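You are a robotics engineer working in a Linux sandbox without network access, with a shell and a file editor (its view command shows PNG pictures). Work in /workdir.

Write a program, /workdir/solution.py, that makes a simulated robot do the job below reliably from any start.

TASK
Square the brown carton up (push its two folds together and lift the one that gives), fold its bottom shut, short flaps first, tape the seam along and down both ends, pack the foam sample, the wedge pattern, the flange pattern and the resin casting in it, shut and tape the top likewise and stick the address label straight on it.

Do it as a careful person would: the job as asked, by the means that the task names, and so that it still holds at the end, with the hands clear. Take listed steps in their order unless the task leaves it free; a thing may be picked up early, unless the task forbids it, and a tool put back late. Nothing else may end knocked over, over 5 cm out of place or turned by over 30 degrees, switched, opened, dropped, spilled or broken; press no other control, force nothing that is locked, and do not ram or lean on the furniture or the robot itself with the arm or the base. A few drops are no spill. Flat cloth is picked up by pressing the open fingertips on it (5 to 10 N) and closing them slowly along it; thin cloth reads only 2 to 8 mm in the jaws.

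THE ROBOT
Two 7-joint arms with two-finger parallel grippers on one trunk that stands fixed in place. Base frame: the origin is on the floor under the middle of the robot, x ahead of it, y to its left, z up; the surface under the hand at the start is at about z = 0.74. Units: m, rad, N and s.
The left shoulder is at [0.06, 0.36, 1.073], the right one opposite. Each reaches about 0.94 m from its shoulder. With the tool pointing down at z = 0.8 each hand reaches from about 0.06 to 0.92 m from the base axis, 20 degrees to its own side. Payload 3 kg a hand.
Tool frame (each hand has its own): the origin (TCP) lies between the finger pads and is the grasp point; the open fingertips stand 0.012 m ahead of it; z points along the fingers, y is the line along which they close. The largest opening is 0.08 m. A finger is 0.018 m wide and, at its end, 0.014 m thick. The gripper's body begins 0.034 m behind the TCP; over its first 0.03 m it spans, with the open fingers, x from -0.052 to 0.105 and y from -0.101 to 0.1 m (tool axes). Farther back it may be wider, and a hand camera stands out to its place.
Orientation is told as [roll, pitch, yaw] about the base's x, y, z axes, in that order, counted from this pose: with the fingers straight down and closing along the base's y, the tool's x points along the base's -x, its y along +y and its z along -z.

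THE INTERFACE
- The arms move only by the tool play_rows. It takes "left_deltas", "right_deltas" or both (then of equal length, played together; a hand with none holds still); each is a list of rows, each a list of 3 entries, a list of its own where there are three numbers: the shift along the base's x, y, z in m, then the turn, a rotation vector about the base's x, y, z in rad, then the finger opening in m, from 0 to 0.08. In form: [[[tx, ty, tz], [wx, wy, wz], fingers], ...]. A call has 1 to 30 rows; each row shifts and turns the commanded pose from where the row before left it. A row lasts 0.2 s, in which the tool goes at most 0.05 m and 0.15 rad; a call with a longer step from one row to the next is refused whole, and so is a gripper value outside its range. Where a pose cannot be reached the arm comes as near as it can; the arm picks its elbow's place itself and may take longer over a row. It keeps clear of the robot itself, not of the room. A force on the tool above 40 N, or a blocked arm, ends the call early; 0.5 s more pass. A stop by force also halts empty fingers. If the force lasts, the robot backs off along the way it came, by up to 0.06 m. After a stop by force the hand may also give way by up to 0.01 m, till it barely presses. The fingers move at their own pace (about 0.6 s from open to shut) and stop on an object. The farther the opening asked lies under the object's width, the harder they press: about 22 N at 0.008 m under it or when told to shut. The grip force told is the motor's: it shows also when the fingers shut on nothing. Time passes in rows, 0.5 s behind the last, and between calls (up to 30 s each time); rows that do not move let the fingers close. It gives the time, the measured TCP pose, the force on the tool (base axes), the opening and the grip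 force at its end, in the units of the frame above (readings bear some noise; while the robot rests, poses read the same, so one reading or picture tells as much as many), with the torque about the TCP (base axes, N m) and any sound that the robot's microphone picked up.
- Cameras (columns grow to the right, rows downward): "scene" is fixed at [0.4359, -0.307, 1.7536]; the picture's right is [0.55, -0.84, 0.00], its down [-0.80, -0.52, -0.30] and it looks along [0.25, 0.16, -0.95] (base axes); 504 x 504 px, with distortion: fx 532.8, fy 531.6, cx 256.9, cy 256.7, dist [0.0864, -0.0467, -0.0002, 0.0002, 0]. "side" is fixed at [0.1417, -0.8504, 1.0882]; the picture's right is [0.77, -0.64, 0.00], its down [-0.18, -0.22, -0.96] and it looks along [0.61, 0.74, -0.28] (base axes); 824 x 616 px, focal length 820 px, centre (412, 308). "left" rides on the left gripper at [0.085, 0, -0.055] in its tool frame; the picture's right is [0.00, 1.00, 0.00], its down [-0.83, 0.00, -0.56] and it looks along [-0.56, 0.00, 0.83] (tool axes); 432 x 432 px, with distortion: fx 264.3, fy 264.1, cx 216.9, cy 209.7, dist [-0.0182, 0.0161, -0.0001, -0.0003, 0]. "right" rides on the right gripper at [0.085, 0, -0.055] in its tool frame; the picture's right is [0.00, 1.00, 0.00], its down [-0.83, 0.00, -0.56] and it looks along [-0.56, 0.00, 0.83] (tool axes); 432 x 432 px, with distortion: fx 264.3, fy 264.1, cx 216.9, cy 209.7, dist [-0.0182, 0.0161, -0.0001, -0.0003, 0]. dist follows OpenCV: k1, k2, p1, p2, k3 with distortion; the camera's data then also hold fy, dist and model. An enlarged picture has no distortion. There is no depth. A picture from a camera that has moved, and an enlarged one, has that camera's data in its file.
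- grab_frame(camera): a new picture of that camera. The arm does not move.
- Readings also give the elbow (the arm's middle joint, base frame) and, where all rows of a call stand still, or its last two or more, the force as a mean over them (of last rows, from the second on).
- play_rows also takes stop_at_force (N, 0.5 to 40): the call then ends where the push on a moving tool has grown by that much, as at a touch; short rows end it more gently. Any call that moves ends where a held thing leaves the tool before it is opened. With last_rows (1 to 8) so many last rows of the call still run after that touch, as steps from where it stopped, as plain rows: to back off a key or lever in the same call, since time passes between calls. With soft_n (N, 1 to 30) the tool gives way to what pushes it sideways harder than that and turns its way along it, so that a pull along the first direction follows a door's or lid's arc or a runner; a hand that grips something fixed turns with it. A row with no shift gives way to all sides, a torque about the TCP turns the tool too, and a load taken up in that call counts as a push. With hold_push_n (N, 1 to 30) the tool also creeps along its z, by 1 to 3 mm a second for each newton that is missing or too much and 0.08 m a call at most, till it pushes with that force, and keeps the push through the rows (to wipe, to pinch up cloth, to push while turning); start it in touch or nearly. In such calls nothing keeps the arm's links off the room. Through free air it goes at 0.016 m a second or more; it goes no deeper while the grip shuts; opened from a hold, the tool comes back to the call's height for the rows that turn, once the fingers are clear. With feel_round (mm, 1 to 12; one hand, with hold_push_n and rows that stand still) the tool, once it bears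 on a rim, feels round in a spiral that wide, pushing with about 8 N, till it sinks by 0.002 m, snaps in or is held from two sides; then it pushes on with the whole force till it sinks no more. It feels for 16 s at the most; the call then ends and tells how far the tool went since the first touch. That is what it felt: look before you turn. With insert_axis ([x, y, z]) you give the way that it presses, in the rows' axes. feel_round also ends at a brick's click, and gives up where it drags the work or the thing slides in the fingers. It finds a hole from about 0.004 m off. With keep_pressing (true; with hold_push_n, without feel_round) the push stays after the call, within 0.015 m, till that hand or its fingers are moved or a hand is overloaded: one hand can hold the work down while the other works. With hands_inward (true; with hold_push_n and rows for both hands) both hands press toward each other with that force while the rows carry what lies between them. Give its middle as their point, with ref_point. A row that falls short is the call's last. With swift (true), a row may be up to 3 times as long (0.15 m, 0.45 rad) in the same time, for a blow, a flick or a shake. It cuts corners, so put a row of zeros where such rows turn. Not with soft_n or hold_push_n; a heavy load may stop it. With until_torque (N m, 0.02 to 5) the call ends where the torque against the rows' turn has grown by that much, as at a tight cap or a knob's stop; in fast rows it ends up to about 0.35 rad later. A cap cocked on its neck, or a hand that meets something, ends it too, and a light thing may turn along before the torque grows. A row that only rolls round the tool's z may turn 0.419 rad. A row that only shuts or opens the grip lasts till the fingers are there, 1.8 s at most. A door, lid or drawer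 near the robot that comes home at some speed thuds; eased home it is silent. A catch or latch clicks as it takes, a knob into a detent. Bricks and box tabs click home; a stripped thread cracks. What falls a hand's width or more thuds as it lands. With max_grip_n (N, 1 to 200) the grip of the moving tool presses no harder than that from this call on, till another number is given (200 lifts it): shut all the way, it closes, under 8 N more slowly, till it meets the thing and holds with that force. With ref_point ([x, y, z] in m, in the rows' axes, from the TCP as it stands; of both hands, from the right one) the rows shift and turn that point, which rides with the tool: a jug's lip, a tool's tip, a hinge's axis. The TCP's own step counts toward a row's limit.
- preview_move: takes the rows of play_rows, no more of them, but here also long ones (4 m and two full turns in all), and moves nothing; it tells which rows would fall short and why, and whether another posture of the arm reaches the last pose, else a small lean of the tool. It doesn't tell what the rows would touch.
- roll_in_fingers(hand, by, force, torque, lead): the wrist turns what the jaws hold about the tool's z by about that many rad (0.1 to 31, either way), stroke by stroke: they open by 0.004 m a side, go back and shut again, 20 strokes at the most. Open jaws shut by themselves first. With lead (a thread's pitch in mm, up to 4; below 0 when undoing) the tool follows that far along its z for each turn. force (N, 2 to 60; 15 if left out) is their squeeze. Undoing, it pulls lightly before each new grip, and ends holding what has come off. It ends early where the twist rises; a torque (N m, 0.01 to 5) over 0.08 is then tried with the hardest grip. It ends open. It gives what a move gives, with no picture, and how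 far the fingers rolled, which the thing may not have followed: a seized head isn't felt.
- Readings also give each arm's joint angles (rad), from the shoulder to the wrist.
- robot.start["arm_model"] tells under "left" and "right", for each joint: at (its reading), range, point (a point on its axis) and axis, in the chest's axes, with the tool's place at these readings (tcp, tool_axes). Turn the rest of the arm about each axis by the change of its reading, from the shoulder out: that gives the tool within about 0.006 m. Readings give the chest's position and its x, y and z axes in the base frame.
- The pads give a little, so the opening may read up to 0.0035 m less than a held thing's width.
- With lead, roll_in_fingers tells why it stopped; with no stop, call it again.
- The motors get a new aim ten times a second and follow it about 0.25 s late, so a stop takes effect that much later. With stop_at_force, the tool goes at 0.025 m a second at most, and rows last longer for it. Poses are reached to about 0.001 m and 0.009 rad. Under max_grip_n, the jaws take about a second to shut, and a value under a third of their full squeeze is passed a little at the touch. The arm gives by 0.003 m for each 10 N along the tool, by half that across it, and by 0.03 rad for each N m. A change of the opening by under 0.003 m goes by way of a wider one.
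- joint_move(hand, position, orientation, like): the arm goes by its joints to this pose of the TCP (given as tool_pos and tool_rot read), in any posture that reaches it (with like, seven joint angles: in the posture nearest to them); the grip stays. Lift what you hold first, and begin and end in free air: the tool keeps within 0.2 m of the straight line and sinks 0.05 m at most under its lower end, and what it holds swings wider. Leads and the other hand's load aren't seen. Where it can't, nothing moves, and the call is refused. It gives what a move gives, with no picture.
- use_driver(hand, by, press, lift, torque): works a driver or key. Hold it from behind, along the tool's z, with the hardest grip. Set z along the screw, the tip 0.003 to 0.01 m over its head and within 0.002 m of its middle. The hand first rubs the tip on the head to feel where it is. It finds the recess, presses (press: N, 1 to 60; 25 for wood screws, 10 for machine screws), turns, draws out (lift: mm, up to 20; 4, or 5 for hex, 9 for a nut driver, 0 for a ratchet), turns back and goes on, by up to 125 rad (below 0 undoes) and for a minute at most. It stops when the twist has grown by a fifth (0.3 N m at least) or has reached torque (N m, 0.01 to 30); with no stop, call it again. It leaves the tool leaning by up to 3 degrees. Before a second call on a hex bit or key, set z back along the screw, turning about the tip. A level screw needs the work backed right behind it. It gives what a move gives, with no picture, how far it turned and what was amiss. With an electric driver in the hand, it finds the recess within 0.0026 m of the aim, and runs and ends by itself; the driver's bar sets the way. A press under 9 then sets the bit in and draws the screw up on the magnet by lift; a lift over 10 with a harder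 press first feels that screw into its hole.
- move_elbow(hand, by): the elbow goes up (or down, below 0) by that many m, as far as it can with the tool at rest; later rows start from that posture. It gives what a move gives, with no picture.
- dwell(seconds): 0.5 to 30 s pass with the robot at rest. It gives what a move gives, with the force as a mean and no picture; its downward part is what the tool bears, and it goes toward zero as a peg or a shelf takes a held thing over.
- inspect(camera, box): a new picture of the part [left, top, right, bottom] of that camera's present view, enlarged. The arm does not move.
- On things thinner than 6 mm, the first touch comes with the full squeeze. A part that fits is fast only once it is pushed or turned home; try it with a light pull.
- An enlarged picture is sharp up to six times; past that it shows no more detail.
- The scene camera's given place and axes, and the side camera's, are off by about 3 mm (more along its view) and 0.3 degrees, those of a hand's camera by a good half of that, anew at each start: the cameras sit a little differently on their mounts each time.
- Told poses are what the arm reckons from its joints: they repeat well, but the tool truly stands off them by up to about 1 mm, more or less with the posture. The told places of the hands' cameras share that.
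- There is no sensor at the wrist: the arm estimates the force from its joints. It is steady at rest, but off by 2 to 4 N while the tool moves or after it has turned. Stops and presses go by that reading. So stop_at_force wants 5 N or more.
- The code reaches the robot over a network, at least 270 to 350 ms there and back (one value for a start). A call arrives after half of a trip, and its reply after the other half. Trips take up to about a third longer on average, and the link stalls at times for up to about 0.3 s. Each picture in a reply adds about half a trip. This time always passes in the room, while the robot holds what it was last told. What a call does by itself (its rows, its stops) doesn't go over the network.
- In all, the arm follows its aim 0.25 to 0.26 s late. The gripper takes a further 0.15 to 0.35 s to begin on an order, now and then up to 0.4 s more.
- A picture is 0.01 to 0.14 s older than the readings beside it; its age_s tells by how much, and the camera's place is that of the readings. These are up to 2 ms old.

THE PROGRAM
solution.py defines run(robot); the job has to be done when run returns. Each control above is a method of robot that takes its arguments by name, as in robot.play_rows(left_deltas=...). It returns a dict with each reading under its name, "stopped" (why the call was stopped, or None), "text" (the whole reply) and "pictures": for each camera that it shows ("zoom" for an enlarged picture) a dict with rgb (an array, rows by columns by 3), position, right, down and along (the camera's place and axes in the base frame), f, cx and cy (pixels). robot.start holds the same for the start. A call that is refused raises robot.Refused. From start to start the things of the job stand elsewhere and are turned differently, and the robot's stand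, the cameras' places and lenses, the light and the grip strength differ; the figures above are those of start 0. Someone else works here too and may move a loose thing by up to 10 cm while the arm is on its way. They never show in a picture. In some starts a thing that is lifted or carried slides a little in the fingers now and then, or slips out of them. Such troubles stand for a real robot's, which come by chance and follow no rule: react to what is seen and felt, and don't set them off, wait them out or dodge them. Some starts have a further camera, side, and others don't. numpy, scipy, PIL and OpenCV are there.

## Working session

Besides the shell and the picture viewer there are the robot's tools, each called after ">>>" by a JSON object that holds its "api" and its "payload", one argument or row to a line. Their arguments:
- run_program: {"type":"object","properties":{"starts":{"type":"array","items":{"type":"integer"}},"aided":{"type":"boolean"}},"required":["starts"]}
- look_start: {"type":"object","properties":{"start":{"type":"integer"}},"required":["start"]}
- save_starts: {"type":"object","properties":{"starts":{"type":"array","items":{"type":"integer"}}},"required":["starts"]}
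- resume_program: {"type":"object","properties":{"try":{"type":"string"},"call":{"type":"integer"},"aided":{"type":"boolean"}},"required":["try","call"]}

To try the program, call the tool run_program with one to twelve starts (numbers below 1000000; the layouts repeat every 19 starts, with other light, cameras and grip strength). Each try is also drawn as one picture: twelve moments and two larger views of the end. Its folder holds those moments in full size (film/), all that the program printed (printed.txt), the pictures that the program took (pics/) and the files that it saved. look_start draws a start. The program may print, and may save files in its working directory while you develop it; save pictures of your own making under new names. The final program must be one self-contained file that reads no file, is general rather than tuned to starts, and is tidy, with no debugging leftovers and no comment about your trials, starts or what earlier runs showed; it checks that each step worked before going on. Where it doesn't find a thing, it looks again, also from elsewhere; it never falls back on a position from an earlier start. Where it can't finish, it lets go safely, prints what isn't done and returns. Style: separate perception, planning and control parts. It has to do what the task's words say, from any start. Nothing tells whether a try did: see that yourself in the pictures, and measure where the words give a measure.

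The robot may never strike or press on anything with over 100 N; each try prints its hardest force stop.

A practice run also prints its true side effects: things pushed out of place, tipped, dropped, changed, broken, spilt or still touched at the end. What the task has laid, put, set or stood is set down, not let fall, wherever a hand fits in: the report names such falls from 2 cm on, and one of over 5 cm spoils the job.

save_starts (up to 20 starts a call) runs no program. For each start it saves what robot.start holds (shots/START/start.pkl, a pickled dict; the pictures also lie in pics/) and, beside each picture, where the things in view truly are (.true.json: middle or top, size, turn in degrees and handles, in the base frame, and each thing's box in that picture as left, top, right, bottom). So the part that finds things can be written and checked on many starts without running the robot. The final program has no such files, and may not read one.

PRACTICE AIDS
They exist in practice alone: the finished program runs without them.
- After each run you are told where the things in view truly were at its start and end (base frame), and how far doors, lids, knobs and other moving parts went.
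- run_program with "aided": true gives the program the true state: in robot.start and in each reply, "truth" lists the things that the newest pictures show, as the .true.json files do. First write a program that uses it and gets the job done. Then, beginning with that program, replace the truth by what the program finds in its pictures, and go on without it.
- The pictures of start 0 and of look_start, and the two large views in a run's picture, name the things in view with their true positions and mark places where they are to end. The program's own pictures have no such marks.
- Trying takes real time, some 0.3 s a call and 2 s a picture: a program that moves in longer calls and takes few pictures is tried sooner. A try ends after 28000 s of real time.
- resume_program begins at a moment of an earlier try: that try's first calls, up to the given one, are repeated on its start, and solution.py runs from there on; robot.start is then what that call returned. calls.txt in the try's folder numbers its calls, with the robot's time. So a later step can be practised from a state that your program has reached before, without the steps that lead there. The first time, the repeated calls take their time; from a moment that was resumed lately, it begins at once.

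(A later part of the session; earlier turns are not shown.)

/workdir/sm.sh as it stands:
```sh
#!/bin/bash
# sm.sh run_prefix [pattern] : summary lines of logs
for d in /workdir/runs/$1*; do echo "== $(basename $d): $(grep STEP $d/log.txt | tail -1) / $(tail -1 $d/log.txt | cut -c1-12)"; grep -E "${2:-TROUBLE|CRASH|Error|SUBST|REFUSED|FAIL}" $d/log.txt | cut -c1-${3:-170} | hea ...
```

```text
start 65: the program ran to its end; ended at 759 s after 285 calls; force stops 0; side effects: none; picture: runs/058_start65/film.png
truly, at the start (base frame, m): foam sample middle [0.744, 0.281, 0.755], turned 26.0 degrees; brown carton inside top [0.694, -0.169, 0.823], turned -102.0 degrees; wedge pattern middle [0.736, -0.001, 0.753], turned 145.0 degrees; flange pattern middle [0.635, 0.093, 0.755], turned 73.0 degrees; resin casting middle [0.738, 0.11, 0.757], turned -134.0 degrees; address label middle [0.894, 0.089, 0.815], turned -112.0 degrees; brown carton back bottom flap middle [0.614, -0.315, 0.751], turned to 0.0 degrees (shut 90.0, open 0.0); brown carton right bottom flap middle [0.611, -0.346, 0.745], turned to -0.0 degrees (shut 90.0, open 0.0); brown carton front bottom flap middle [0.648, -0.159, 0.742], turned to 0.0 degrees (shut 90.0, open 0.0); brown carton left bottom flap middle [0.659, -0.131, 0.748], turned to 0.0 degrees (shut 90.0, open 0.0); brown carton back wall middle [0.701, -0.335, 0.751], turned to 178.0 degrees (shut 90.0, open 0.0); brown carton right wall middle [0.694, -0.364, 0.745], turned to 2.0 degrees (shut 90.0, open 0.0); brown carton left wall middle [0.742, -0.149, 0.748], turned to 2.0 degrees (shut 90.0, open 0.0); brown carton back top flap middle [0.787, -0.354, 0.751], turned to 0.0 degrees (shut 90.0, open 0.0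); brown carton right top flap middle [0.777, -0.382, 0.745], turned to -0.0 degrees (shut 90.0, open 0.0); brown carton front top flap middle [0.822, -0.198, 0.742], turned to 0.0 degrees (shut 90.0, open 0.0)
truly, at the end (base frame, m): brown carton middle [0.685, -0.144, 0.79], turned -106.0 degrees; foam sample middle [0.62, -0.04, 0.762], turned -18.0 degrees; brown carton inside top [0.606, -0.12, 0.748], turned -106.0 degrees; wedge pattern middle [0.553, -0.191, 0.76], turned 162.0 degrees; flange pattern middle [0.58, -0.143, 0.762], turned 29.0 degrees; resin casting middle [0.598, -0.097, 0.763], turned 164.0 degrees; address label middle [0.573, -0.086, 0.84], turned 164.0 degrees; brown carton right top flap middle [0.585, -0.19, 0.834], turned to 89.7 degrees (shut 90.0, open 0.0); brown carton left top flap middle [0.627, -0.054, 0.834], turned to 89.7 degrees (shut 90.0, open 0.0); brown carton back top flap middle [0.566, -0.111, 0.838], turned to 90.0 degrees (shut 90.0, open 0.0); brown carton right wall middle [0.574, -0.229, 0.79], turned to 89.1 degrees (shut 90.0, open 0.0); brown carton left wall middle [0.637, -0.014, 0.79], turned to 89.1 degrees (shut 90.0, open 0.0); brown carton front top flap middle [0.646, -0.132, 0.838], turned to 90.0 degrees (shut 90.0, open 0.0); brown carton back wall middle [0.527, -0.1, 0.79], turned to 90.9 degrees (shut 90.0, open 0.0); brown carton right bottom flap middle [0.585, -0.19, 0.745], turned to 89.7 degrees (shut 90.0, open 0.0); brown carton left bottom flap middle [0.627, -0.054, 0.745], turned to 89.7 degrees (shut 90.0, open 0.0)
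truly, parts that move: brown carton back bottom flap turns from 90 (shut) to 0 (open) degrees: 0 at the start, -0.3 to 90.3 on the way, 90 at the end; brown carton right bottom flap turns from 90 (shut) to 0 (open) degrees: -0 at the start, -0 to 115.4 on the way, 89.7 at the end; brown carton front bottom flap turns from 90 (shut) to 0 (open) degrees: 0 at the start, 0 to 90.3 on the way, 90 at the end; brown carton left bottom flap turns from 90 (shut) to 0 (open) degrees: 0 at the start, 0 to 117 on the way, 89.7 at the end; brown carton back wall turns from 90 (shut) to 0 (open) degrees: 178 at the start, 89.7 to 178 on the way, 90.9 at the end; brown carton right wall turns from 90 (shut) to 0 (open) degrees: 2 at the start, 2 to 90.4 on the way, 89.1 at the end; brown carton left wall turns from 90 (shut) to 0 (open) degrees: 2 at the start, 2 to 90.4 on the way, 89.1 at the end; brown carton back top flap turns from 90 (shut) to 0 (open) degrees: 0 at the start, -50.9 to 90.1 on the way, 90 at the end
All done.

start 59: the program ran to its end; ended at 812 s after 295 calls; force stops 0; side effects: none; picture: runs/058_start59/film.png
truly, at the start (base frame, m): brown carton middle [0.575, -0.267, 0.742], turned -74.0 degrees; foam sample middle [0.578, -0.088, 0.755], turned 130.0 degrees; brown carton inside top [0.534, -0.279, 0.823], turned -74.0 degrees; wedge pattern middle [0.528, 0.148, 0.753], turned -8.0 degrees; flange pattern middle [0.616, 0.056, 0.755], turned 151.0 degrees; resin casting middle [0.466, -0.011, 0.757], turned 108.0 degrees; address label middle [0.729, -0.019, 0.815], turned -61.0 degrees; brown carton back bottom flap middle [0.532, -0.445, 0.751], turned to 0.0 degrees (shut 90.0, open 0.0); brown carton front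 bottom flap middle [0.489, -0.291, 0.742], turned to 0.0 degrees (shut 90.0, open 0.0); brown carton left bottom flap middle [0.485, -0.261, 0.748], turned to 0.0 degrees (shut 90.0, open 0.0); brown carton back wall middle [0.618, -0.421, 0.751], turned to 178.0 degrees (shut 90.0, open 0.0); brown carton right bottom flap middle [0.544, -0.473, 0.745], turned to -0.0 degrees (shut 90.0, open 0.0); brown carton left wall middle [0.566, -0.238, 0.748], turned to 2.0 degrees (shut 90.0, open 0.0); brown carton right wall middle [0.626, -0.45, 0.745], turned to 2.0 degrees (shut 90.0, open 0.0); brown carton back top flap middle [0.703, -0.397, 0.751], turned to 0.0 degrees (shut 90.0, open 0.0); brown carton front top flap middle [0.66, -0.243, 0.742], turned to 0.0 degrees (shut 90.0, open 0.0)
truly, at the end (base frame, m): brown carton middle [0.612, -0.312, 0.79], turned -101.0 degrees; foam sample middle [0.533, -0.213, 0.762], turned 168.0 degrees; brown carton inside top [0.532, -0.297, 0.748], turned -101.0 degrees; wedge pattern middle [0.507, -0.368, 0.76], turned 17.0 degrees; flange pattern middle [0.505, -0.322, 0.762], turned -163.0 degrees; resin casting middle [0.519, -0.273, 0.763], turned -11.0 degrees; address label middle [0.494, -0.267, 0.84], turned 171.0 degrees; brown carton right top flap middle [0.518, -0.368, 0.834], turned to 89.9 degrees (shut 90.0, open 0.0); brown carton left top flap middle [0.545, -0.228, 0.834], turned to 89.9 degrees (shut 90.0, open 0.0); brown carton back top flap middle [0.491, -0.292, 0.838], turned to 90.2 degrees (shut 90.0, open 0.0); brown carton right wall middle [0.511, -0.408, 0.79], turned to 89.1 degrees (shut 90.0, open 0.0); brown carton left wall middle [0.552, -0.188, 0.79], turned to 89.1 degrees (shut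 90.0, open 0.0); brown carton front top flap middle [0.572, -0.304, 0.838], turned to 90.2 degrees (shut 90.0, open 0.0); brown carton back wall middle [0.451, -0.284, 0.79], turned to 90.9 degrees (shut 90.0, open 0.0); brown carton right bottom flap middle [0.518, -0.368, 0.745], turned to 89.7 degrees (shut 90.0, open 0.0); brown carton left bottom flap middle [0.545, -0.228, 0.745], turned to 89.7 degrees (shut 90.0, open 0.0)
truly, parts that move: brown carton back bottom flap turns from 90 (shut) to 0 (open) degrees: 0 at the start, 0 to 90.3 on the way, 90 at the end; brown carton front bottom flap turns from 90 (shut) to 0 (open) degrees: 0 at the start, 0 to 90.3 on the way, 90 at the end; brown carton left bottom flap turns from 90 (shut) to 0 (open) degrees: 0 at the start, 0 to 117.7 on the way, 89.7 at the end; brown carton back wall turns from 90 (shut) to 0 (open) degrees: 178 at the start, 90.1 to 178 on the way, 90.9 at the end; brown carton right bottom flap turns from 90 (shut) to 0 (open) degrees: -0 at the start, -0.1 to 116.4 on the way, 89.7 at the end; brown carton left wall turns from 90 (shut) to 0 (open) degrees: 2 at the start, 2 to 89.9 on the way, 89.1 at the end; brown carton right wall turns from 90 (shut) to 0 (open) degrees: 2 at the start, 2 to 89.9 on the way, 89.1 at the end; brown carton back top flap turns from 90 (shut) to 0 (open) degrees: 0 at the start, -49.5 to 90.3 on the way, 90.2 at the end
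All done.

start 61: the program ran to its end; ended at 750 s after 276 calls; force stops 0; side effects: none; picture: runs/058_start61/film.png
truly, at the start (base frame, m): brown carton middle [0.644, -0.192, 0.742], turned -88.0 degrees; foam sample middle [0.602, 0.015, 0.755], turned -94.0 degrees; brown carton inside top [0.602, -0.194, 0.823], turned -88.0 degrees; wedge pattern middle [0.624, 0.224, 0.753], turned 60.0 degrees; flange pattern middle [0.521, 0.044, 0.755], turned 62.0 degrees; resin casting middle [0.609, 0.124, 0.757], turned -1.0 degrees; address label middle [0.832, 0.027, 0.815], turned -90.0 degrees; brown carton back bottom flap middle [0.562, -0.355, 0.751], turned to 0.0 degrees (shut 90.0, open 0.0); brown carton front bottom flap middle [0.556, -0.196, 0.742], turned to 0.0 degrees (shut 90.0, open 0.0); brown carton left bottom flap middle [0.558, -0.165, 0.748], turned to 0.0 degrees (shut 90.0, open 0.0); brown carton right bottom flap middle [0.567, -0.385, 0.745], turned to -0.0 degrees (shut 90.0, open 0.0); brown carton back wall middle [0.651, -0.352, 0.751], turned to 178.0 degrees (shut 90.0, open 0.0); brown carton left wall middle [0.643, -0.162, 0.748], turned to 2.0 degrees (shut 90.0, open 0.0); brown carton right wall middle [0.652, -0.382, 0.745], turned to 2.0 degrees (shut 90.0, open 0.0); brown carton left top flap middle [0.728, -0.159, 0.748], turned to 0.0 degrees (shut 90.0, open 0.0); brown carton back top flap middle [0.739, -0.348, 0.751], turned to 0.0 degrees (shut 90.0, open 0.0)
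truly, at the end (base frame, m): brown carton middle [0.657, -0.162, 0.79], turned -101.0 degrees; foam sample middle [0.579, -0.065, 0.762], turned 170.0 degrees; brown carton inside top [0.577, -0.147, 0.748], turned -101.0 degrees; wedge pattern middle [0.556, -0.215, 0.76], turned 19.0 degrees; flange pattern middle [0.55, -0.171, 0.762], turned 17.0 degrees; resin casting middle [0.562, -0.123, 0.763], turned -11.0 degrees; address label middle [0.54, -0.117, 0.84], turned 170.0 degrees; brown carton right top flap middle [0.562, -0.218, 0.834], turned to 89.9 degrees (shut 90.0, open 0.0); brown carton left top flap middle [0.59, -0.078, 0.834], turned to 89.9 degrees (shut 90.0, open 0.0); brown carton back top flap middle [0.536, -0.142, 0.838], turned to 90.2 degrees (shut 90.0, open 0.0); brown carton right wall middle [0.555, -0.258, 0.79], turned to 89.0 degrees (shut 90.0, open 0.0); brown carton left wall middle [0.597, -0.038, 0.79], turned to 89.0 degrees (shut 90.0, open 0.0); brown carton front top flap middle [0.617, -0.155, 0.838], turned to 90.2 degrees (shut 90.0, open 0.0); brown carton back wall middle [0.496, -0.134, 0.79], turned to 91.0 degrees (shut 90.0, open 0.0); brown carton right bottom flap middle [0.562, -0.218, 0.745], turned to 89.7 degrees (shut 90.0, open 0.0); brown carton left bottom flap middle [0.59, -0.078, 0.745], turned to 89.7 degrees (shut 90.0, open 0.0)
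truly, parts that move: brown carton back bottom flap turns from 90 (shut) to 0 (open) degrees: 0 at the start, -1.5 to 90.3 on the way, 90 at the end; brown carton front bottom flap turns from 90 (shut) to 0 (open) degrees: 0 at the start, -1.5 to 90.3 on the way, 90 at the end; brown carton left bottom flap turns from 90 (shut) to 0 (open) degrees: 0 at the start, 0 to 113.2 on the way, 89.7 at the end; brown carton right bottom flap turns from 90 (shut) to 0 (open) degrees: -0 at the start, -0 to 118.9 on the way, 89.7 at the end; brown carton back wall turns from 90 (shut) to 0 (open) degrees: 178 at the start, 90.3 to 178 on the way, 91 at the end; brown carton left wall turns from 90 (shut) to 0 (open) degrees: 2 at the start, 2 to 89.7 on the way, 89 at the end; brown carton right wall turns from 90 (shut) to 0 (open) degrees: 2 at the start, 2 to 89.7 on the way, 89 at the end; brown carton left top flap turns from 90 (shut) to 0 (open) degrees: 0 at the start, -0.5 to 110 on the way, 89.9 at the end
All done.

start 74: the program ran to its end; ended at 1087 s after 428 calls; force stops 0; side effects: none; picture: runs/058_start74/film.png
truly, at the start (base frame, m): foam sample middle [0.487, 0.183, 0.755], turned -133.0 degrees; brown carton inside top [0.471, -0.219, 0.823], turned -76.0 degrees; wedge pattern middle [0.456, 0.023, 0.753], turned 113.0 degrees; flange pattern middle [0.648, 0.163, 0.755], turned -16.0 degrees; resin casting middle [0.538, -0.013, 0.757], turned -109.0 degrees; address label middle [0.723, 0.022, 0.815], turned -74.0 degrees; label feeder middle [0.748, 0.029, 0.777], turned -74.0 degrees; brown carton left bottom flap middle [0.423, -0.2, 0.748], turned to 0.0 degrees (shut 90.0, open 0.0); brown carton front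 bottom flap middle [0.426, -0.23, 0.742], turned to 0.0 degrees (shut 90.0, open 0.0); brown carton left wall middle [0.505, -0.18, 0.748], turned to 2.0 degrees (shut 90.0, open 0.0); brown carton back bottom flap middle [0.464, -0.386, 0.751], turned to 0.0 degrees (shut 90.0, open 0.0); brown carton back wall middle [0.55, -0.364, 0.751], turned to 178.0 degrees (shut 90.0, open 0.0); brown carton right bottom flap middle [0.475, -0.414, 0.745], turned to -0.0 degrees (shut 90.0, open 0.0); brown carton left top flap middle [0.588, -0.16, 0.748], turned to 0.0 degrees (shut 90.0, open 0.0); brown carton right wall middle [0.557, -0.394, 0.745], turned to 2.0 degrees (shut 90.0, open 0.0); brown carton front top flap middle [0.599, -0.188, 0.742], turned to 0.0 degrees (shut 90.0, open 0.0)
truly, at the end (base frame, m): brown carton middle [0.627, -0.236, 0.79], turned -100.0 degrees; foam sample middle [0.551, -0.139, 0.762], turned 168.0 degrees; brown carton inside top [0.547, -0.222, 0.748], turned -100.0 degrees; address label middle [0.51, -0.191, 0.84], turned 171.0 degrees; brown carton right top flap middle [0.533, -0.293, 0.834], turned to 89.9 degrees (shut 90.0, open 0.0); brown carton left top flap middle [0.559, -0.153, 0.834], turned to 89.9 degrees (shut 90.0, open 0.0); brown carton back top flap middle [0.505, -0.217, 0.838], turned to 90.2 degrees (shut 90.0, open 0.0); brown carton right wall middle [0.526, -0.333, 0.79], turned to 88.9 degrees (shut 90.0, open 0.0); brown carton left wall middle [0.566, -0.113, 0.79], turned to 88.9 degrees (shut 90.0, open 0.0); brown carton front top flap middle [0.587, -0.229, 0.838], turned to 90.2 degrees (shut 90.0, open 0.0); brown carton back wall middle [0.465, -0.21, 0.79], turned to 91.1 degrees (shut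 90.0, open 0.0); brown carton right bottom flap middle [0.533, -0.293, 0.745], turned to 89.7 degrees (shut 90.0, open 0.0); brown carton back bottom flap middle [0.505, -0.217, 0.742], turned to 90.0 degrees (shut 90.0, open 0.0); label feeder middle [0.748, 0.029, 0.777], turned -74.0 degrees
truly, parts that move: brown carton left bottom flap turns from 90 (shut) to 0 (open) degrees: 0 at the start, 0 to 115.4 on the way, 89.7 at the end; brown carton front bottom flap turns from 90 (shut) to 0 (open) degrees: 0 at the start, 0 to 90.3 on the way, 90 at the end; brown carton left wall turns from 90 (shut) to 0 (open) degrees: 2 at the start, 2 to 90.1 on the way, 88.9 at the end; brown carton back bottom flap turns from 90 (shut) to 0 (open) degrees: 0 at the start, -0.2 to 90.3 on the way, 90 at the end; brown carton back wall turns from 90 (shut) to 0 (open) degrees: 178 at the start, 89.9 to 178 on the way, 91.1 at the end; brown carton right bottom flap turns from 90 (shut) to 0 (open) degrees: -0 at the start, -0 to 116.9 on the way, 89.7 at the end; brown carton left top flap turns from 90 (shut) to 0 (open) degrees: 0 at the start, -0.2 to 108.9 on the way, 89.9 at the end; brown carton right wall turns from 90 (shut) to 0 (open) degrees: 2 at the start, 2 to 90.1 on the way, 88.9 at the end
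Could not make room for the carton: stopped in row 5 (left hand): the held thing left the tool; the commanded pose is now the measured one
Could not pack the foam sample: stopped in row 8 (left hand): the held thing left the tool; the commanded pose is now the measured one
Could not pack the wedge pattern: stopped in row 8 (left hand): the held thing left the tool; the commanded pose is now the measured one
Could not pack the wedge pattern: stopped in row 7 (left hand): the held thing left the tool; the commanded pose is now the measured one
Could not pack the wedge pattern: there was no room to take it
Could not pack the wedge pattern: stopped in row 7 (left hand): the held thing left the tool; the commanded pose is now the measured one
Could not pack the wedge pattern: there was no room to take it
Could not fold the top shut: a pose is out of reach
All done.

start 60: the program ran to its end; ended at 760 s after 282 calls; force stops 0; side effects: none; picture: runs/058_start60/film.png
truly, at the start (base frame, m): brown carton middle [0.65, -0.22, 0.742], turned -90.0 degrees; foam sample middle [0.761, -0.072, 0.755], turned -11.0 degrees; brown carton inside top [0.608, -0.22, 0.823], turned -90.0 degrees; wedge pattern middle [0.612, 0.115, 0.753], turned -134.0 degrees; flange pattern middle [0.59, -0.012, 0.755], turned 66.0 degrees; resin casting middle [0.489, 0.086, 0.757], turned 122.0 degrees; address label middle [0.805, 0.04, 0.815], turned -90.0 degrees; brown carton back bottom flap middle [0.561, -0.38, 0.751], turned to 0.0 degrees (shut 90.0, open 0.0); brown carton back wall middle [0.65, -0.38, 0.751], turned to 178.0 degrees (shut 90.0, open 0.0); brown carton right bottom flap middle [0.565, -0.41, 0.745], turned to -0.0 degrees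 (shut 90.0, open 0.0); brown carton right wall middle [0.65, -0.41, 0.745], turned to 2.0 degrees (shut 90.0, open 0.0); brown carton front bottom flap middle [0.561, -0.22, 0.742], turned to 0.0 degrees (shut 90.0, open 0.0); brown carton left bottom flap middle [0.565, -0.19, 0.748], turned to 0.0 degrees (shut 90.0, open 0.0); brown carton left wall middle [0.65, -0.19, 0.748], turned to 2.0 degrees (shut 90.0, open 0.0); brown carton back top flap middle [0.739, -0.38, 0.751], turned to 0.0 degrees (shut 90.0, open 0.0); brown carton right top flap middle [0.735, -0.41, 0.745], turned to -0.0 degrees (shut 90.0, open 0.0)
truly, at the end (base frame, m): brown carton middle [0.671, -0.165, 0.79], turned -100.0 degrees; foam sample middle [0.591, -0.068, 0.762], turned -10.0 degrees; brown carton inside top [0.591, -0.151, 0.748], turned -100.0 degrees; wedge pattern middle [0.545, -0.228, 0.76], turned 168.0 degrees; flange pattern middle [0.567, -0.182, 0.762], turned 54.0 degrees; resin casting middle [0.576, -0.127, 0.763], turned -10.0 degrees; address label middle [0.555, -0.117, 0.84], turned 171.0 degrees; brown carton right top flap middle [0.578, -0.222, 0.834], turned to 89.9 degrees (shut 90.0, open 0.0); brown carton left top flap middle [0.603, -0.082, 0.834], turned to 89.9 degrees (shut 90.0, open 0.0); brown carton back top flap middle [0.55, -0.146, 0.838], turned to 90.2 degrees (shut 90.0, open 0.0); brown carton right wall middle [0.571, -0.262, 0.79], turned to 89.0 degrees (shut 90.0, open 0.0); brown carton left wall middle [0.61, -0.042, 0.79], turned to 89.0 degrees (shut 90.0, open 0.0); brown carton front top flap middle [0.631, -0.158, 0.838], turned to 90.2 degrees (shut 90.0, open 0.0); brown carton back wall middle [0.51, -0.139, 0.79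], turned to 91.0 degrees (shut 90.0, open 0.0); brown carton right bottom flap middle [0.578, -0.222, 0.745], turned to 89.7 degrees (shut 90.0, open 0.0); brown carton left bottom flap middle [0.603, -0.082, 0.745], turned to 89.7 degrees (shut 90.0, open 0.0)
truly, parts that move: brown carton back bottom flap turns from 90 (shut) to 0 (open) degrees: 0 at the start, -0.3 to 90.1 on the way, 90 at the end; brown carton back wall turns from 90 (shut) to 0 (open) degrees: 178 at the start, 89.3 to 178 on the way, 91 at the end; brown carton right bottom flap turns from 90 (shut) to 0 (open) degrees: -0 at the start, -0 to 118.1 on the way, 89.7 at the end; brown carton right wall turns from 90 (shut) to 0 (open) degrees: 2 at the start, 2 to 90.7 on the way, 89 at the end; brown carton front bottom flap turns from 90 (shut) to 0 (open) degrees: 0 at the start, 0 to 90 on the way, 90 at the end; brown carton left bottom flap turns from 90 (shut) to 0 (open) degrees: 0 at the start, 0 to 115 on the way, 89.7 at the end; brown carton left wall turns from 90 (shut) to 0 (open) degrees: 2 at the start, 2 to 90.7 on the way, 89 at the end; brown carton back top flap turns from 90 (shut) to 0 (open) degrees: 0 at the start, -49.9 to 90.3 on the way, 90.2 at the end
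All done.

start 66: the program ran to its end; ended at 568 s after 233 calls; force stops 0; side effects: tape gun is still touched; picture: runs/058_start66/film.png
truly, at the start (base frame, m): brown carton middle [0.62, -0.256, 0.742], turned -110.0 degrees; foam sample middle [0.598, 0.046, 0.755], turned -85.0 degrees; brown carton inside top [0.58, -0.242, 0.823], turned -110.0 degrees; wedge pattern middle [0.682, 0.179, 0.753], turned 58.0 degrees; flange pattern middle [0.506, 0.059, 0.755], turned 170.0 degrees; resin casting middle [0.402, 0.1, 0.757], turned 73.0 degrees; address label middle [0.705, 0.04, 0.815], turned -90.0 degrees; label feeder middle [0.731, 0.04, 0.777], turned -90.0 degrees; brown carton back bottom flap middle [0.482, -0.376, 0.751], turned to 0.0 degrees (shut 90.0, open 0.0); brown carton back wall middle [0.566, -0.406, 0.751], turned to 178.0 degrees (shut 90.0, open 0.0); brown carton right bottom flap middle [0.476, -0.406, 0.745], turned to -0.0 degrees (shut 90.0, open 0.0); brown carton front bottom flap middle [0.536, -0.226, 0.742], turned to 0.0 degrees (shut 90.0, open 0.0); brown carton left bottom flap middle [0.55, -0.199, 0.748], turned to 0.0 degrees (shut 90.0, open 0.0); brown carton left wall middle [0.63, -0.228, 0.748], turned to 2.0 degrees (shut 90.0, open 0.0); brown carton back top flap middle [0.65, -0.436, 0.751], turned to 0.0 degrees (shut 90.0, open 0.0); brown carton front top flap middle [0.704, -0.286, 0.742], turned to 0.0 degrees (shut 90.0, open 0.0)
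truly, at the end (base frame, m): brown carton middle [0.488, -0.098, 0.869], turned -107.0 degrees; foam sample middle [0.568, 0.218, 0.755], turned -45.0 degrees; brown carton inside top [0.567, -0.121, 0.911], turned -107.0 degrees; wedge pattern middle [0.69, 0.201, 0.753], turned 90.0 degrees; flange pattern middle [0.51, 0.14, 0.755], turned -143.0 degrees; resin casting middle [0.402, 0.1, 0.757], turned 73.0 degrees; address label middle [0.705, 0.04, 0.815], turned -90.0 degrees; red tape gun middle [0.591, -0.658, 1.057], turned 10.0 degrees; brown carton front bottom flap middle [0.514, -0.106, 0.948], turned to 40.3 degrees (shut 90.0, open 0.0); brown carton left bottom flap middle [0.586, -0.054, 0.915], turned to 87.3 degrees (shut 90.0, open 0.0); brown carton left wall middle [0.598, -0.015, 0.869], turned to 89.0 degrees (shut 90.0, open 0.0); brown carton back bottom flap middle [0.619, -0.14, 0.948], turned to 40.9 degrees (shut 90.0, open 0.0); brown carton right bottom flap middle [0.547, -0.191, 0.915], turned to 87.3 degrees (shut 90.0, open 0.0); brown carton left top flap middle [0.598, -0.015, 0.784], turned to 0.0 degrees (shut 90.0, open 0.0); brown carton back wall middle [0.645, -0.147, 0.869], turned to 91.0 degrees (shut 90.0, open 0.0); brown carton front top flap middle [0.489, -0.098, 0.78], turned to 1.2 degrees (shut 90.0, open 0.0)
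truly, parts that move: brown carton back bottom flap turns from 90 (shut) to 0 (open) degrees: 0 at the start, -0.1 to 40.9 on the way, 40.9 at the end; brown carton back wall turns from 90 (shut) to 0 (open) degrees: 178 at the start, 89.3 to 178 on the way, 91 at the end; brown carton right bottom flap turns from 90 (shut) to 0 (open) degrees: -0 at the start, -0 to 118.3 on the way, 87.3 at the end; brown carton front bottom flap turns from 90 (shut) to 0 (open) degrees: 0 at the start, 0 to 45.1 on the way, 40.3 at the end; brown carton left bottom flap turns from 90 (shut) to 0 (open) degrees: 0 at the start, 0 to 117.4 on the way, 87.3 at the end; brown carton left wall turns from 90 (shut) to 0 (open) degrees: 2 at the start, 2 to 90.7 on the way, 89 at the end; brown carton back top flap turns from 90 (shut) to 0 (open) degrees: 0 at the start, 0 to 1.6 on the way, 1.5 at the end; brown carton front top flap turns from 90 (shut) to 0 (open) degrees: 0 at the start, 0 to 1.2 on the way, 1.2 at the end
Could not tape the bottom: the tape gun is not in the hand
Could not let go as planned: the tape gun is not in the hand
Could not tape the bottom: the tape gun is not in the hand
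Could not let go as planned: the tape gun is not in the hand
Could not tape the bottom: the tape gun is not in the hand
Could not let go as planned: the tape gun is not in the hand
Could not tape the bottom: the tape gun is not in the hand
Could not let go as planned: the tape gun is not in the hand
Could not tape the bottom: the tape gun is not in the hand
Could not let go as planned: the tape gun is not in the hand
Could not tape the bottom: the tape gun is not in the hand
Could not let go as planned: the tape gun is not in the hand
Not done: tape the bottom; turn the carton upright; open the top wide; pack the foam sample; pack the wedge pattern; pack the flange pattern; pack the resin casting; fold the top shut; tape the top; stick the label on; press the label down

start 62: the program ran to its end; ended at 852 s after 312 calls; force stops 0; side effects: none; picture: runs/058_start62/film.png
truly, at the start (base frame, m): foam sample middle [0.446, -0.087, 0.755], turned 122.0 degrees; brown carton inside top [0.443, -0.35, 0.823], turned -88.0 degrees; wedge pattern middle [0.425, 0.083, 0.753], turned 77.0 degrees; flange pattern middle [0.553, 0.13, 0.755], turned -100.0 degrees; resin casting middle [0.587, -0.048, 0.757], turned 71.0 degrees; address label middle [0.675, 0.038, 0.815], turned -87.0 degrees; label feeder middle [0.701, 0.039, 0.777], turned -87.0 degrees; brown carton left bottom flap middle [0.399, -0.321, 0.748], turned to 0.0 degrees (shut 90.0, open 0.0); brown carton front bottom flap middle [0.397, -0.352, 0.742], turned to 0.0 degrees (shut 90.0, open 0.0); brown carton left wall middle [0.484, -0.318, 0.748], turned to 2.0 degrees (shut 90.0, open 0.0); brown carton left top flap middle [0.569, -0.315, 0.748], turned to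 0.0 degrees (shut 90.0, open 0.0); brown carton front top flap middle [0.574, -0.345, 0.742], turned to 0.0 degrees (shut 90.0, open 0.0); brown carton back bottom flap middle [0.403, -0.511, 0.751], turned to 0.0 degrees (shut 90.0, open 0.0); brown carton back wall middle [0.491, -0.508, 0.751], turned to 178.0 degrees (shut 90.0, open 0.0); brown carton right bottom flap middle [0.408, -0.541, 0.745], turned to -0.0 degrees (shut 90.0, open 0.0); brown carton right wall middle [0.493, -0.538, 0.745], turned to 2.0 degrees (shut 90.0, open 0.0)
truly, at the end (base frame, m): brown carton middle [0.641, -0.178, 0.79], turned -100.0 degrees; resin casting middle [0.549, -0.14, 0.764], turned -8.0 degrees; address label middle [0.524, -0.132, 0.84], turned 172.0 degrees; brown carton right top flap middle [0.548, -0.234, 0.834], turned to 89.9 degrees (shut 90.0, open 0.0); brown carton left top flap middle [0.573, -0.094, 0.834], turned to 89.9 degrees (shut 90.0, open 0.0); brown carton back top flap middle [0.52, -0.158, 0.838], turned to 90.2 degrees (shut 90.0, open 0.0); brown carton right wall middle [0.541, -0.274, 0.79], turned to 89.5 degrees (shut 90.0, open 0.0); brown carton left wall middle [0.58, -0.054, 0.79], turned to 89.5 degrees (shut 90.0, open 0.0); brown carton front top flap middle [0.601, -0.171, 0.838], turned to 90.2 degrees (shut 90.0, open 0.0); brown carton back wall middle [0.48, -0.151, 0.79], turned to 90.5 degrees (shut 90.0, open 0.0); brown carton back bottom flap middle [0.52, -0.158, 0.742], turned to 90.0 degrees (shut 90.0, open 0.0); label feeder middle [0.698, 0.042, 0.777], turned -90.0 degrees; brown carton front bottom flap middle [0.601, -0.171, 0.742], turned to 90.0 degrees (shut 90.0, open 0.0)
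truly, parts that move: brown carton left bottom flap turns from 90 (shut) to 0 (open) degrees: 0 at the start, 0 to 115.7 on the way, 89.7 at the end; brown carton front bottom flap turns from 90 (shut) to 0 (open) degrees: 0 at the start, 0 to 90.3 on the way, 90 at the end; brown carton left wall turns from 90 (shut) to 0 (open) degrees: 2 at the start, 2 to 90.4 on the way, 89.5 at the end; brown carton left top flap turns from 90 (shut) to 0 (open) degrees: 0 at the start, -0.7 to 109 on the way, 89.9 at the end; brown carton front top flap turns from 90 (shut) to 0 (open) degrees: 0 at the start, -26.3 to 90.3 on the way, 90.2 at the end; brown carton back bottom flap turns from 90 (shut) to 0 (open) degrees: 0 at the start, -0.3 to 90.3 on the way, 90 at the end; brown carton back wall turns from 90 (shut) to 0 (open) degrees: 178 at the start, 89.6 to 178 on the way, 90.5 at the end; brown carton right bottom flap turns from 90 (shut) to 0 (open) degrees: -0 at the start, -0 to 119.3 on the way, 89.7 at the end
Could not pack the resin casting: stopped in row 8 (left hand): the held thing left the tool; the commanded pose is now the measured one
All done.

start 63: the program ran to its end; ended at 893 s after 337 calls; force stops 0; side effects: none; picture: runs/058_start63/film.png
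truly, at the start (base frame, m): brown carton middle [0.549, -0.25, 0.742], turned -64.0 degrees; foam sample middle [0.522, 0.171, 0.755], turned 31.0 degrees; brown carton inside top [0.511, -0.269, 0.823], turned -64.0 degrees; wedge pattern middle [0.499, 0.021, 0.753], turned 85.0 degrees; flange pattern middle [0.459, -0.069, 0.755], turned -179.0 degrees; resin casting middle [0.405, 0.018, 0.757], turned -61.0 degrees; address label middle [0.739, -0.031, 0.815], turned -112.0 degrees; brown carton left bottom flap middle [0.459, -0.261, 0.748], turned to 0.0 degrees (shut 90.0, open 0.0); brown carton front bottom flap middle [0.469, -0.29, 0.742], turned to 0.0 degrees (shut 90.0, open 0.0); brown carton back bottom flap middle [0.54, -0.433, 0.751], turned to 0.0 degrees (shut 90.0, open 0.0); brown carton left wall middle [0.535, -0.223, 0.748], turned to 2.0 degrees (shut 90.0, open 0.0); brown carton back wall middle [0.62, -0.393, 0.751], turned to 178.0 degrees (shut 90.0, open 0.0); brown carton right bottom flap middle [0.557, -0.458, 0.745], turned to -0.0 degrees (shut 90.0, open 0.0); brown carton right wall middle [0.633, -0.42, 0.745], turned to 2.0 degrees (shut 90.0, open 0.0); brown carton left top flap middle [0.611, -0.185, 0.748], turned to 0.0 degrees (shut 90.0, open 0.0); brown carton front top flap middle [0.628, -0.211, 0.742], turned to 0.0 degrees (shut 90.0, open 0.0)
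truly, at the end (base frame, m): brown carton middle [0.615, -0.18, 0.79], turned -101.0 degrees; foam sample middle [0.539, -0.083, 0.762], turned -13.0 degrees; flange pattern middle [0.509, -0.189, 0.762], turned -145.0 degrees; resin casting middle [0.52, -0.141, 0.763], turned -11.0 degrees; address label middle [0.498, -0.132, 0.84], turned 170.0 degrees; brown carton right top flap middle [0.52, -0.236, 0.834], turned to 89.9 degrees (shut 90.0, open 0.0); brown carton left top flap middle [0.548, -0.096, 0.834], turned to 89.9 degrees (shut 90.0, open 0.0); brown carton back top flap middle [0.493, -0.16, 0.838], turned to 90.2 degrees (shut 90.0, open 0.0); brown carton right wall middle [0.513, -0.276, 0.79], turned to 89.0 degrees (shut 90.0, open 0.0); brown carton left wall middle [0.554, -0.056, 0.79], turned to 89.0 degrees (shut 90.0, open 0.0); brown carton front top flap middle [0.575, -0.172, 0.838], turned to 90.2 degrees (shut 90.0, open 0.0); brown carton back wall middle [0.453, -0.152, 0.79], turned to 91.0 degrees (shut 90.0, open 0.0); brown carton right bottom flap middle [0.52, -0.236, 0.745], turned to 89.7 degrees (shut 90.0, open 0.0); brown carton left bottom flap middle [0.548, -0.096, 0.745], turned to 89.7 degrees (shut 90.0, open 0.0); brown carton back bottom flap middle [0.493, -0.16, 0.742], turned to 90.0 degrees (shut 90.0, open 0.0); brown carton front bottom flap middle [0.575, -0.172, 0.742], turned to 90.0 degrees (shut 90.0, open 0.0)
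truly, parts that move: brown carton left bottom flap turns from 90 (shut) to 0 (open) degrees: 0 at the start, 0 to 116.7 on the way, 89.7 at the end; brown carton front bottom flap turns from 90 (shut) to 0 (open) degrees: 0 at the start, 0 to 90.3 on the way, 90 at the end; brown carton back bottom flap turns from 90 (shut) to 0 (open) degrees: 0 at the start, -0.5 to 90.3 on the way, 90 at the end; brown carton left wall turns from 90 (shut) to 0 (open) degrees: 2 at the start, 2 to 89.9 on the way, 89 at the end; brown carton back wall turns from 90 (shut) to 0 (open) degrees: 178 at the start, 90.1 to 178 on the way, 91 at the end; brown carton right bottom flap turns from 90 (shut) to 0 (open) degrees: -0 at the start, -0 to 117.2 on the way, 89.7 at the end; brown carton right wall turns from 90 (shut) to 0 (open) degrees: 2 at the start, 2 to 89.9 on the way, 89 at the end; brown carton left top flap turns from 90 (shut) to 0 (open) degrees: 0 at the start, -1 to 107.8 on the way, 89.9 at the end
Could not find the things: can't see the resin casting
Could not find the things: can't see the resin casting
Could not make room for the carton: stopped in row 5 (left hand): the held thing left the tool; the commanded pose is now the measured one
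Could not tape the bottom: stopped in row 23 (right hand): the held thing left the tool; the commanded pose is now the measured one
All done.

start 70: the program ran to its end; ended at 827 s after 305 calls; force stops 0; side effects: none; picture: runs/058_start70/film.png
truly, at the start (base frame, m): brown carton middle [0.688, -0.291, 0.742], turned -70.0 degrees; foam sample middle [0.554, -0.09, 0.755], turned 134.0 degrees; brown carton inside top [0.648, -0.305, 0.823], turned -70.0 degrees; wedge pattern middle [0.642, 0.123, 0.753], turned -179.0 degrees; flange pattern middle [0.468, 0.024, 0.755], turned -71.0 degrees; resin casting middle [0.572, 0.027, 0.757], turned 155.0 degrees; address label middle [0.763, -0.005, 0.815], turned -127.0 degrees; brown carton left bottom flap middle [0.598, -0.291, 0.748], turned to 0.0 degrees (shut 90.0, open 0.0); brown carton front bottom flap middle [0.604, -0.321, 0.742], turned to 0.0 degrees (shut 90.0, open 0.0); label feeder middle [0.783, -0.02, 0.777], turned -127.0 degrees; brown carton left wall middle [0.678, -0.262, 0.748], turned to 2.0 degrees (shut 90.0, open 0.0); brown carton back bottom flap middle [0.659, -0.471, 0.751], turned to 0.0 degrees (shut 90.0, open 0.0); brown carton right bottom flap middle [0.673, -0.498, 0.745], turned to -0.0 degrees (shut 90.0, open 0.0); brown carton left top flap middle [0.758, -0.234, 0.748], turned to 0.0 degrees (shut 90.0, open 0.0); brown carton back wall middle [0.742, -0.441, 0.751], turned to 178.0 degrees (shut 90.0, open 0.0); brown carton front top flap middle [0.772, -0.261, 0.742], turned to 0.0 degrees (shut 90.0, open 0.0)
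truly, at the end (base frame, m): brown carton middle [0.65, -0.146, 0.79], turned -105.0 degrees; address label middle [0.537, -0.09, 0.84], turned 166.0 degrees; brown carton right top flap middle [0.552, -0.194, 0.834], turned to 89.9 degrees (shut 90.0, open 0.0); brown carton left top flap middle [0.59, -0.057, 0.834], turned to 89.9 degrees (shut 90.0, open 0.0); brown carton back top flap middle [0.531, -0.116, 0.838], turned to 90.2 degrees (shut 90.0, open 0.0); brown carton right wall middle [0.541, -0.233, 0.79], turned to 88.9 degrees (shut 90.0, open 0.0); brown carton left wall middle [0.6, -0.018, 0.79], turned to 88.9 degrees (shut 90.0, open 0.0); brown carton front top flap middle [0.611, -0.135, 0.838], turned to 90.2 degrees (shut 90.0, open 0.0); brown carton back wall middle [0.492, -0.105, 0.79], turned to 91.1 degrees (shut 90.0, open 0.0); brown carton right bottom flap middle [0.552, -0.194, 0.745], turned to 89.7 degrees (shut 90.0, open 0.0); brown carton back bottom flap middle [0.531, -0.116, 0.742], turned to 90.0 degrees (shut 90.0, open 0.0); brown carton front bottom flap middle [0.611, -0.135, 0.742], turned to 90.0 degrees (shut 90.0, open 0.0); label feeder middle [0.783, -0.02, 0.777], turned -127.0 degrees
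truly, parts that move: brown carton left bottom flap turns from 90 (shut) to 0 (open) degrees: 0 at the start, 0 to 117.1 on the way, 89.7 at the end; brown carton front bottom flap turns from 90 (shut) to 0 (open) degrees: 0 at the start, 0 to 90.3 on the way, 90 at the end; brown carton left wall turns from 90 (shut) to 0 (open) degrees: 2 at the start, 2 to 90.2 on the way, 88.9 at the end; brown carton back bottom flap turns from 90 (shut) to 0 (open) degrees: 0 at the start, -0.4 to 90.3 on the way, 90 at the end; brown carton right bottom flap turns from 90 (shut) to 0 (open) degrees: -0 at the start, -0 to 117 on the way, 89.7 at the end; brown carton left top flap turns from 90 (shut) to 0 (open) degrees: 0 at the start, -0.9 to 107.3 on the way, 89.9 at the end; brown carton back wall turns from 90 (shut) to 0 (open) degrees: 178 at the start, 89.8 to 178 on the way, 91.1 at the end; brown carton front top flap turns from 90 (shut) to 0 (open) degrees: 0 at the start, -35.9 to 90.3 on the way, 90.2 at the end
Could not tape the top: stopped in row 7 (right hand): the held thing left the tool; the commanded pose is now the measured one
All done.
```

```bash
cd /workdir; grep -E "HANDLE_SEEN|CAMERA_SHIFT|TROUBLE" runs/058_start66/log.txt | cut -c1-150 | head; grep -E "FIND_ITEM resin|TROUBLE" runs/058_start63/log.txt | cut -c1-150 | head -6; python3 dev/tapestat.py 058 | cut -c6-; grep -B6 -A3 "TROUBLE a pose" runs/058_start74/log.txt | cut -c1-260; ./sm.sh 058 "MOVED|SHORT|JM" 150 4 | grep -v "^==" | head -30
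```

```text
[2 2] CAMERA_SHIFT -18,-4,21 cpu0.1
[3 2] CAMERA_SHIFT -5,-9,-9 cpu0.1
[87 233] HANDLE_SEEN 2.4 1,-0 true slip -0.1 handle at 58,0,1 cpu0.0
[91 244] HANDLE_SEEN None true slip 18.4 handle at 55,0,-17 cpu0.0
[91 244] TROUBLE the tape gun is not in the hand
[99 263] HANDLE_SEEN None true slip 18.7 handle at 55,0,-17 cpu0.0
[112 287] HANDLE_SEEN 1.3 1,-0 true slip -0.1 handle at 57,0,-0 cpu0.0
[117 303] HANDLE_SEEN None true slip 18.3 handle at 55,1,-18 cpu0.0
[117 303] TROUBLE the tape gun is not in the hand
[125 322] HANDLE_SEEN None true slip 18.5 handle at 55,0,-17 cpu0.0
[6 5] FIND_ITEM resin None - None cpu0.2
[6 5] TROUBLE can't see the resin casting
[14 20] FIND_ITEM resin None - None cpu0.2
[14 20] TROUBLE can't see the resin casting
[22 34] FIND_ITEM resin 403,19,119.0 d-2.0,0.6,0.0 0.81 cpu0.2
[31 66] FIND_ITEM resin 404,19,118.6 d-0.8,0.8,-0.4 1.0 cpu0.0
59 129 566,-136,-107.1 > 565,-138,-106.3 w 22 22 22 22 22 22 al -1,-3,1 dn [] [] sh 0 1.5 3,-0 > 0.1 3,-1 at59,-0,0 [1.   0.04 0.04]
59 50 570,-139,-107.5 > 569,-141,-106.4 w 22 22 22 22 22 22 al -1,-2,-1 dn [] [] sh 0 0.9 3,0 > 0.6 2,0 at59,1,0 [1.   0.04 0.04]
60 129 577,-116,-107.3 > 576,-116,-106.9 w 22 22 22 22 22 22 al 0,0,-8 dn [] [] sh 0 0.4 2,1 > 0.1 3,-0 at61,0,0 [1.   0.04 0.04]
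60 50 584,-117,-107.6 > 584,-118,-106.9 w 22 22 22 22 22 22 al 2,1,-10 dn [] [] sh 0 0.2 3,1 > -0.4 4,-0 at58,-0,-0 [1.   0.04 0.04]
61 129 576,-116,-106.6 > 574,-120,-105.4 w 22 22 22 22 22 22 al 1,-2,-3 dn [] [] sh 0 0.4 1,0 > 0.1 2,-1 at58,-0,-2 [1.   0.04 0.04]
61 50 582,-121,-106.4 > 581,-124,-104.6 w 22 22 22 22 22 22 al 2,-2,-3 dn [] [] sh 0 0.1 2,0 > -1.0 4,-0 at57,0,-1 [1.   0.04 0.04]
62 129 582,-121,-106.8 > 581,-124,-106.2 w 22 22 22 22 22 22 22 al -1,-0,-2 dn [] [] sh 0 0.9 2,1 > 0.5 3,-1 at61,0,-0 [1.   0.04 0.04]
62 50 590,-126,-107.7 > 588,-144,-105.6 w 22 22 22 22 23 22 al -1,-3,-6 dn [] [] sh 0 -0.2 2,1 > 2.1 3,-0 at58,1,2 [1.   0.04 0.04]
63 129 566,-107,-106.0 > 565,-109,-105.6 w 22 22 22 22 22 22 al 0,-7,-9 dn [] [] sh 0 -0.0 3,0 > -0.6 4,1 at60,1,0 [1.   0.04 0.04]
63 50 565,-102,-105.8 > 564,-102,-104.6 w 22 22 22 22 22 22 al 0,-8,-7 dn [] [] sh 0 0.4 2,1 > -0.4 3,-0 at60,-0,-1 [1.   0.04 0.04]
65 129 605,-124,-107.3 > 604,-125,-106.9 w 22 22 22 22 22 22 al 2,-2,-3 dn [] [] sh 0 0.1 3,-1 > -0.9 4,-0 at61,0,-0 [1.   0.04 0.04]
65 50 608,-121,-106.9 > 608,-122,-106.1 w 22 22 22 22 22 22 al 0,-2,-4 dn [] [] sh 0 -4.4 2,-0 > -5.1 3,0 at62,1,-6 [1.   0.04 0.04]
67 129 602,-122,-107.7 > 603,-123,-107.0 w 22 22 22 22 22 22 al -0,1,-2 dn [] [] sh 0 0.6 2,-1 > 0.1 2,0 at60,0,-1 [1.   0.04 0.04]
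67 50 615,-124,-106.7 > 615,-126,-105.6 w 22 22 22 22 22 22 al 5,3,-4 dn [] [] sh 0 1.1 3,-0 > 0.1 3,-0 at59,1,0 [1.   0.04 0.04]
70 129 567,-124,-105.2 > 566,-128,-104.2 w 22 22 22 22 22 22 al -2,1,-8 dn [] [] sh 0 0.6 3,0 > 0.3 3,-0 at58,0,-0 [1.   0.04 0.04]
70 50 572,-122,-106.6 > 571,-126,-105.0 w 22 22 22 22 22 22 al -0,-1,-6 dn [] [] sh 0 0.4 3,-0 > 0.1 3,-0 at58,-0,0 [1.   0.04 0.04]
71 129 599,-130,-107.5 > 599,-133,-107.5 w 22 22 22 22 22 22 al -0,2,-4 dn [] [] sh 0 0.3 3,-0 > 0.1 4,-0 at59,-1,0 [1.   0.04 0.04]
71 50 616,-128,-105.7 > 615,-130,-104.1 w 22 22 22 22 22 22 al -1,1,-3 dn [] [] sh 0 0.8 0,-1 > 0.2 2,1 at59,0,-2 [1.   0.04 0.04]
73 129 601,-128,-109.0 > 600,-129,-108.2 w 22 22 22 22 22 22 al -1,-4,-3 dn [] [] sh 0 0.7 3,-0 > 0.1 3,-1 at62,0,1 [1.   0.04 0.02]
73 129 600,-129,-108.3 > 600,-134,-107.9 w 22 22 22 22 22 22 al -2,-5,-2 dn [] [] sh 0 -0.0 2,-0 > -1.0 3,-0 at60,-0,-2 [1.   0.04 0.04]
73 50 614,-125,-105.9 > 615,-126,-105.1 w 22 22 22 22 22 22 al -1,-4,-2 dn [] [] sh 0 0.4 3,-0 > -0.1 2,1 at60,1,-1 [1.   0.04 0.04]
74 129 565,-140,-107.1 > 564,-143,-106.7 w 22 22 22 22 22 22 al -0,-0,-5 dn [] [] sh 0 -3.8 2,-0 > -4.2 1,0 at59,-0,-6 [1.   0.04 0.04]
74 50 565,-135,-106.9 > 562,-137,-104.9 w 22 22 22 22 22 22 al 0,3,-6 dn [] [] sh 0 -0.3 4,-0 > -1.1 4,1 at58,1,-1 [1.   0.04 0.04]
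[325 807] SEE fold_flaps/see_flaps 571,-134,-106.9 stage 0 [ 69.  68. -30. -25.] score 0.97 d-0.7,1.0,0.1 h50 a89 [ 57.  58. -30. -23.] cpu0.3
[326 807] PREVIEW every row is in reach
[327 816]   fold_flaps 30  l614,-147,839 F-1,2,8 w80 q0.6,0.9,0.3,1.3,-0.3,1.0,-2.6 g0 r446,-96,895 F-2,2,-1 w40 q-0.6,-1.7,1.9,2.6,1.6,0.5,0.5 g0
[328 817]   fold_flaps 30  l614,-147,839 F-1,2,8 w80 q0.6,0.9,0.3,1.3,-0.3,1.0,-2.6 g0 r450,-97,897 F-2,3,-2 w40 q-0.6,-1.7,1.9,2.6,1.6,0.5,0.5 g0 SHORT right row 2: the arm would meet the robot's body; short by 0.006 m and 0.0 rad)
[329 818]   fold_flaps 30  l614,-147,839 F-1,2,7 w80 q0.6,0.9,0.3,1.3,-0.3,1.0,-2.6 g0 r450,-97,897 F-2,3,-2 w40 q-0.6,-1.7,1.9,2.6,1.6,0.5,0.5 g0 SHORT right row 1: the arm would meet the robot's body; short by 0.015 m and 0.0 rad)
[330 819]   fold_flaps 30  l614,-147,839 F-1,1,7 w80 q0.6,0.9,0.3,1.3,-0.3,1.0,-2.6 g0 r450,-97,897 F-2,3,-2 w40 q-0.6,-1.7,1.9,2.6,1.6,0.5,0.5 g0 SHORT right row 1: the arm would meet the robot's body; short by 0.021 m and 0.0 rad)
[330 819] TROUBLE a pose is out of reach
[333 822]   let_go/back_off 4  l614,-147,866 F0,0,3 w80 q0.6,0.9,0.3,1.3,-0.3,1.0,-2.6 g0
[334 824]   let_go/back_off 4  r431,-92,920 F-3,1,-1 w40 q-0.5,-1.7,1.9,2.6,1.5,0.6,0.5 g0
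[335 827]   let_go/back_off 12  l583,-120,1069 F-1,-1,-1 w80 q0.5,0.5,0.3,1.3,-0.2,1.3,-2.6 g0
[54 155] JM stand_up/see_carton/travel/reposture left 416,-114,1131 [ 0.8  0.   0.1  1.9 -0.   1.1 -0. ] None
[55 162] JM stand_up/see_carton/travel/reposture right 405,-417,1131 [-0.2 -0.7  0.   2.6  0.1  1.2 -1.1] None
[111 323] JM tape/taped/see_shut_carton/see_carton/travel/reposture left 498,44,1180 [ 0.7 -0.1 -0.1  2.   0.1  1.2 -0.6] None
[130 376] MOVED turn_upright/see_carton/look/picture 427,-290,-97.0 -> 508,-300,-97.0
[54 146] JM stand_up/see_carton/travel/reposture left 511,60,1131 [ 0.7 -0.1 -0.1  2.1  0.1  1.1 -0.7] None
[113 314] JM turn_upright/see_carton/travel/reposture left 461,-45,1131 [ 0.7 -0.   0.1  2.   0.   1.1 -0.3] None
[119 330] MOVED turn_upright/see_carton/look/picture 479,-201,-97.0 -> 559,-211,-97.0
[204 539] MOVED fold_flaps 579,-124,-107.0 -> 585,-121,-107.0
[47 127] JM stand_up/see_carton/travel/reposture left 511,60,1131 [ 0.7 -0.1 -0.1  2.1  0.1  1.1 -0.7] None
[48 133] JM stand_up/see_carton/travel/reposture right 422,-230,1131 [ 0.3 -0.6  0.   2.5  0.   1.1 -0.3] None
[107 300] JM turn_upright/see_carton/travel/reposture left 476,-45,1131 [ 0.4  0.   0.3  1.9  0.   1.1 -0.3] None
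[113 317] MOVED turn_upright/see_carton/look/picture 657,-218,-97.0 -> 576,-211,-97.0
[55 150] JM square_up/see_lying_carton/see_carton/travel/reposture left 444,-116,1071 [ 0.9  0.1 -0.   1.9  0.   1.  -0.1] None
[64 179] JM stand_up/see_carton/travel/reposture right 435,-447,1131 [-0.3 -0.6 -0.   2.5  0.1  1.2 -1.2] None
[121 346] JM tape/taped/see_shut_carton/see_carton/travel/reposture left 512,59,1180 [ 0.6 -0.1 -0.1  1.9  0.1  1.2 -0.6] None
[140 398] MOVED turn_upright/see_carton/look/picture 405,-276,-97.0 -> 486,-283,-98.0
[53 136] JM square_up/see_lying_carton/see_carton/travel/reposture left 416,-108,1071 [ 0.9  0.1  0.   2.  -0.   1.   0.1] None
[70 181] JM square_up/see_lying_carton/see_carton/travel/reposture left 385,-88,1071 [ 0.8 -0.   0.1  2.1  0.   0.9  0. ] None
[79 208] JM stand_up/see_carton/travel/reposture left 386,-114,1131 [ 0.6 -0.   0.4  2.   0.   1.1  0. ] None
[80 213] JM stand_up/see_carton/travel/reposture right 375,-417,1131 [-0.2 -0.8 -0.   2.6  0.1  1.3 -1.1] None
[47 130] JM stand_up/see_carton/travel/reposture left 540,60,1131 [ 0.4 -0.   0.1  2.   0.1  1.1 -0.7] None
[88 240] MOVED tape/lay_tape 603,-119,-106.0 -> 602,-126,-107.0
[111 313] JM turn_upright/see_carton/travel/reposture left 508,-45,1131 [ 0.7  0.1  0.   1.8  0.   1.1 -0.3] None
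[112 313] MOVED turn_upright/see_carton/look/picture 528,-200,-97.0 -> 608,-211,-97.0
[45 124] JM square_up/see_lying_carton/see_carton/travel/reposture left 418,-84,1071 [ 0.6  0.   0.3  2.1 -0.   1.  -0.1] None
[54 152] JM stand_up/see_carton/travel/reposture left 416,-114,1131 [ 0.9  0.  -0.   1.9  0.   1.1 -0. ] None
[55 158] JM stand_up/see_carton/travel/reposture right 405,-417,1131 [-0.2 -0.7 -0.   2.6  0.1  1.2 -1.1] None
[31 88] JM square_up/see_lying_carton/see_carton/travel/reposture left 499,-84,1071 [ 0.8  0.2  0.   1.9  0.   1.  -0.2] None
[50 138] JM stand_up/see_carton/travel/reposture left 539,60,1131 [ 0.3 -0.   0.2  2.   0.1  1.1 -0.7] None
[114 321] JM turn_upright/see_carton/travel/reposture left 508,-45,1131 [ 0.7  0.1  0.   1.8  0.   1.1 -0.3] None
```

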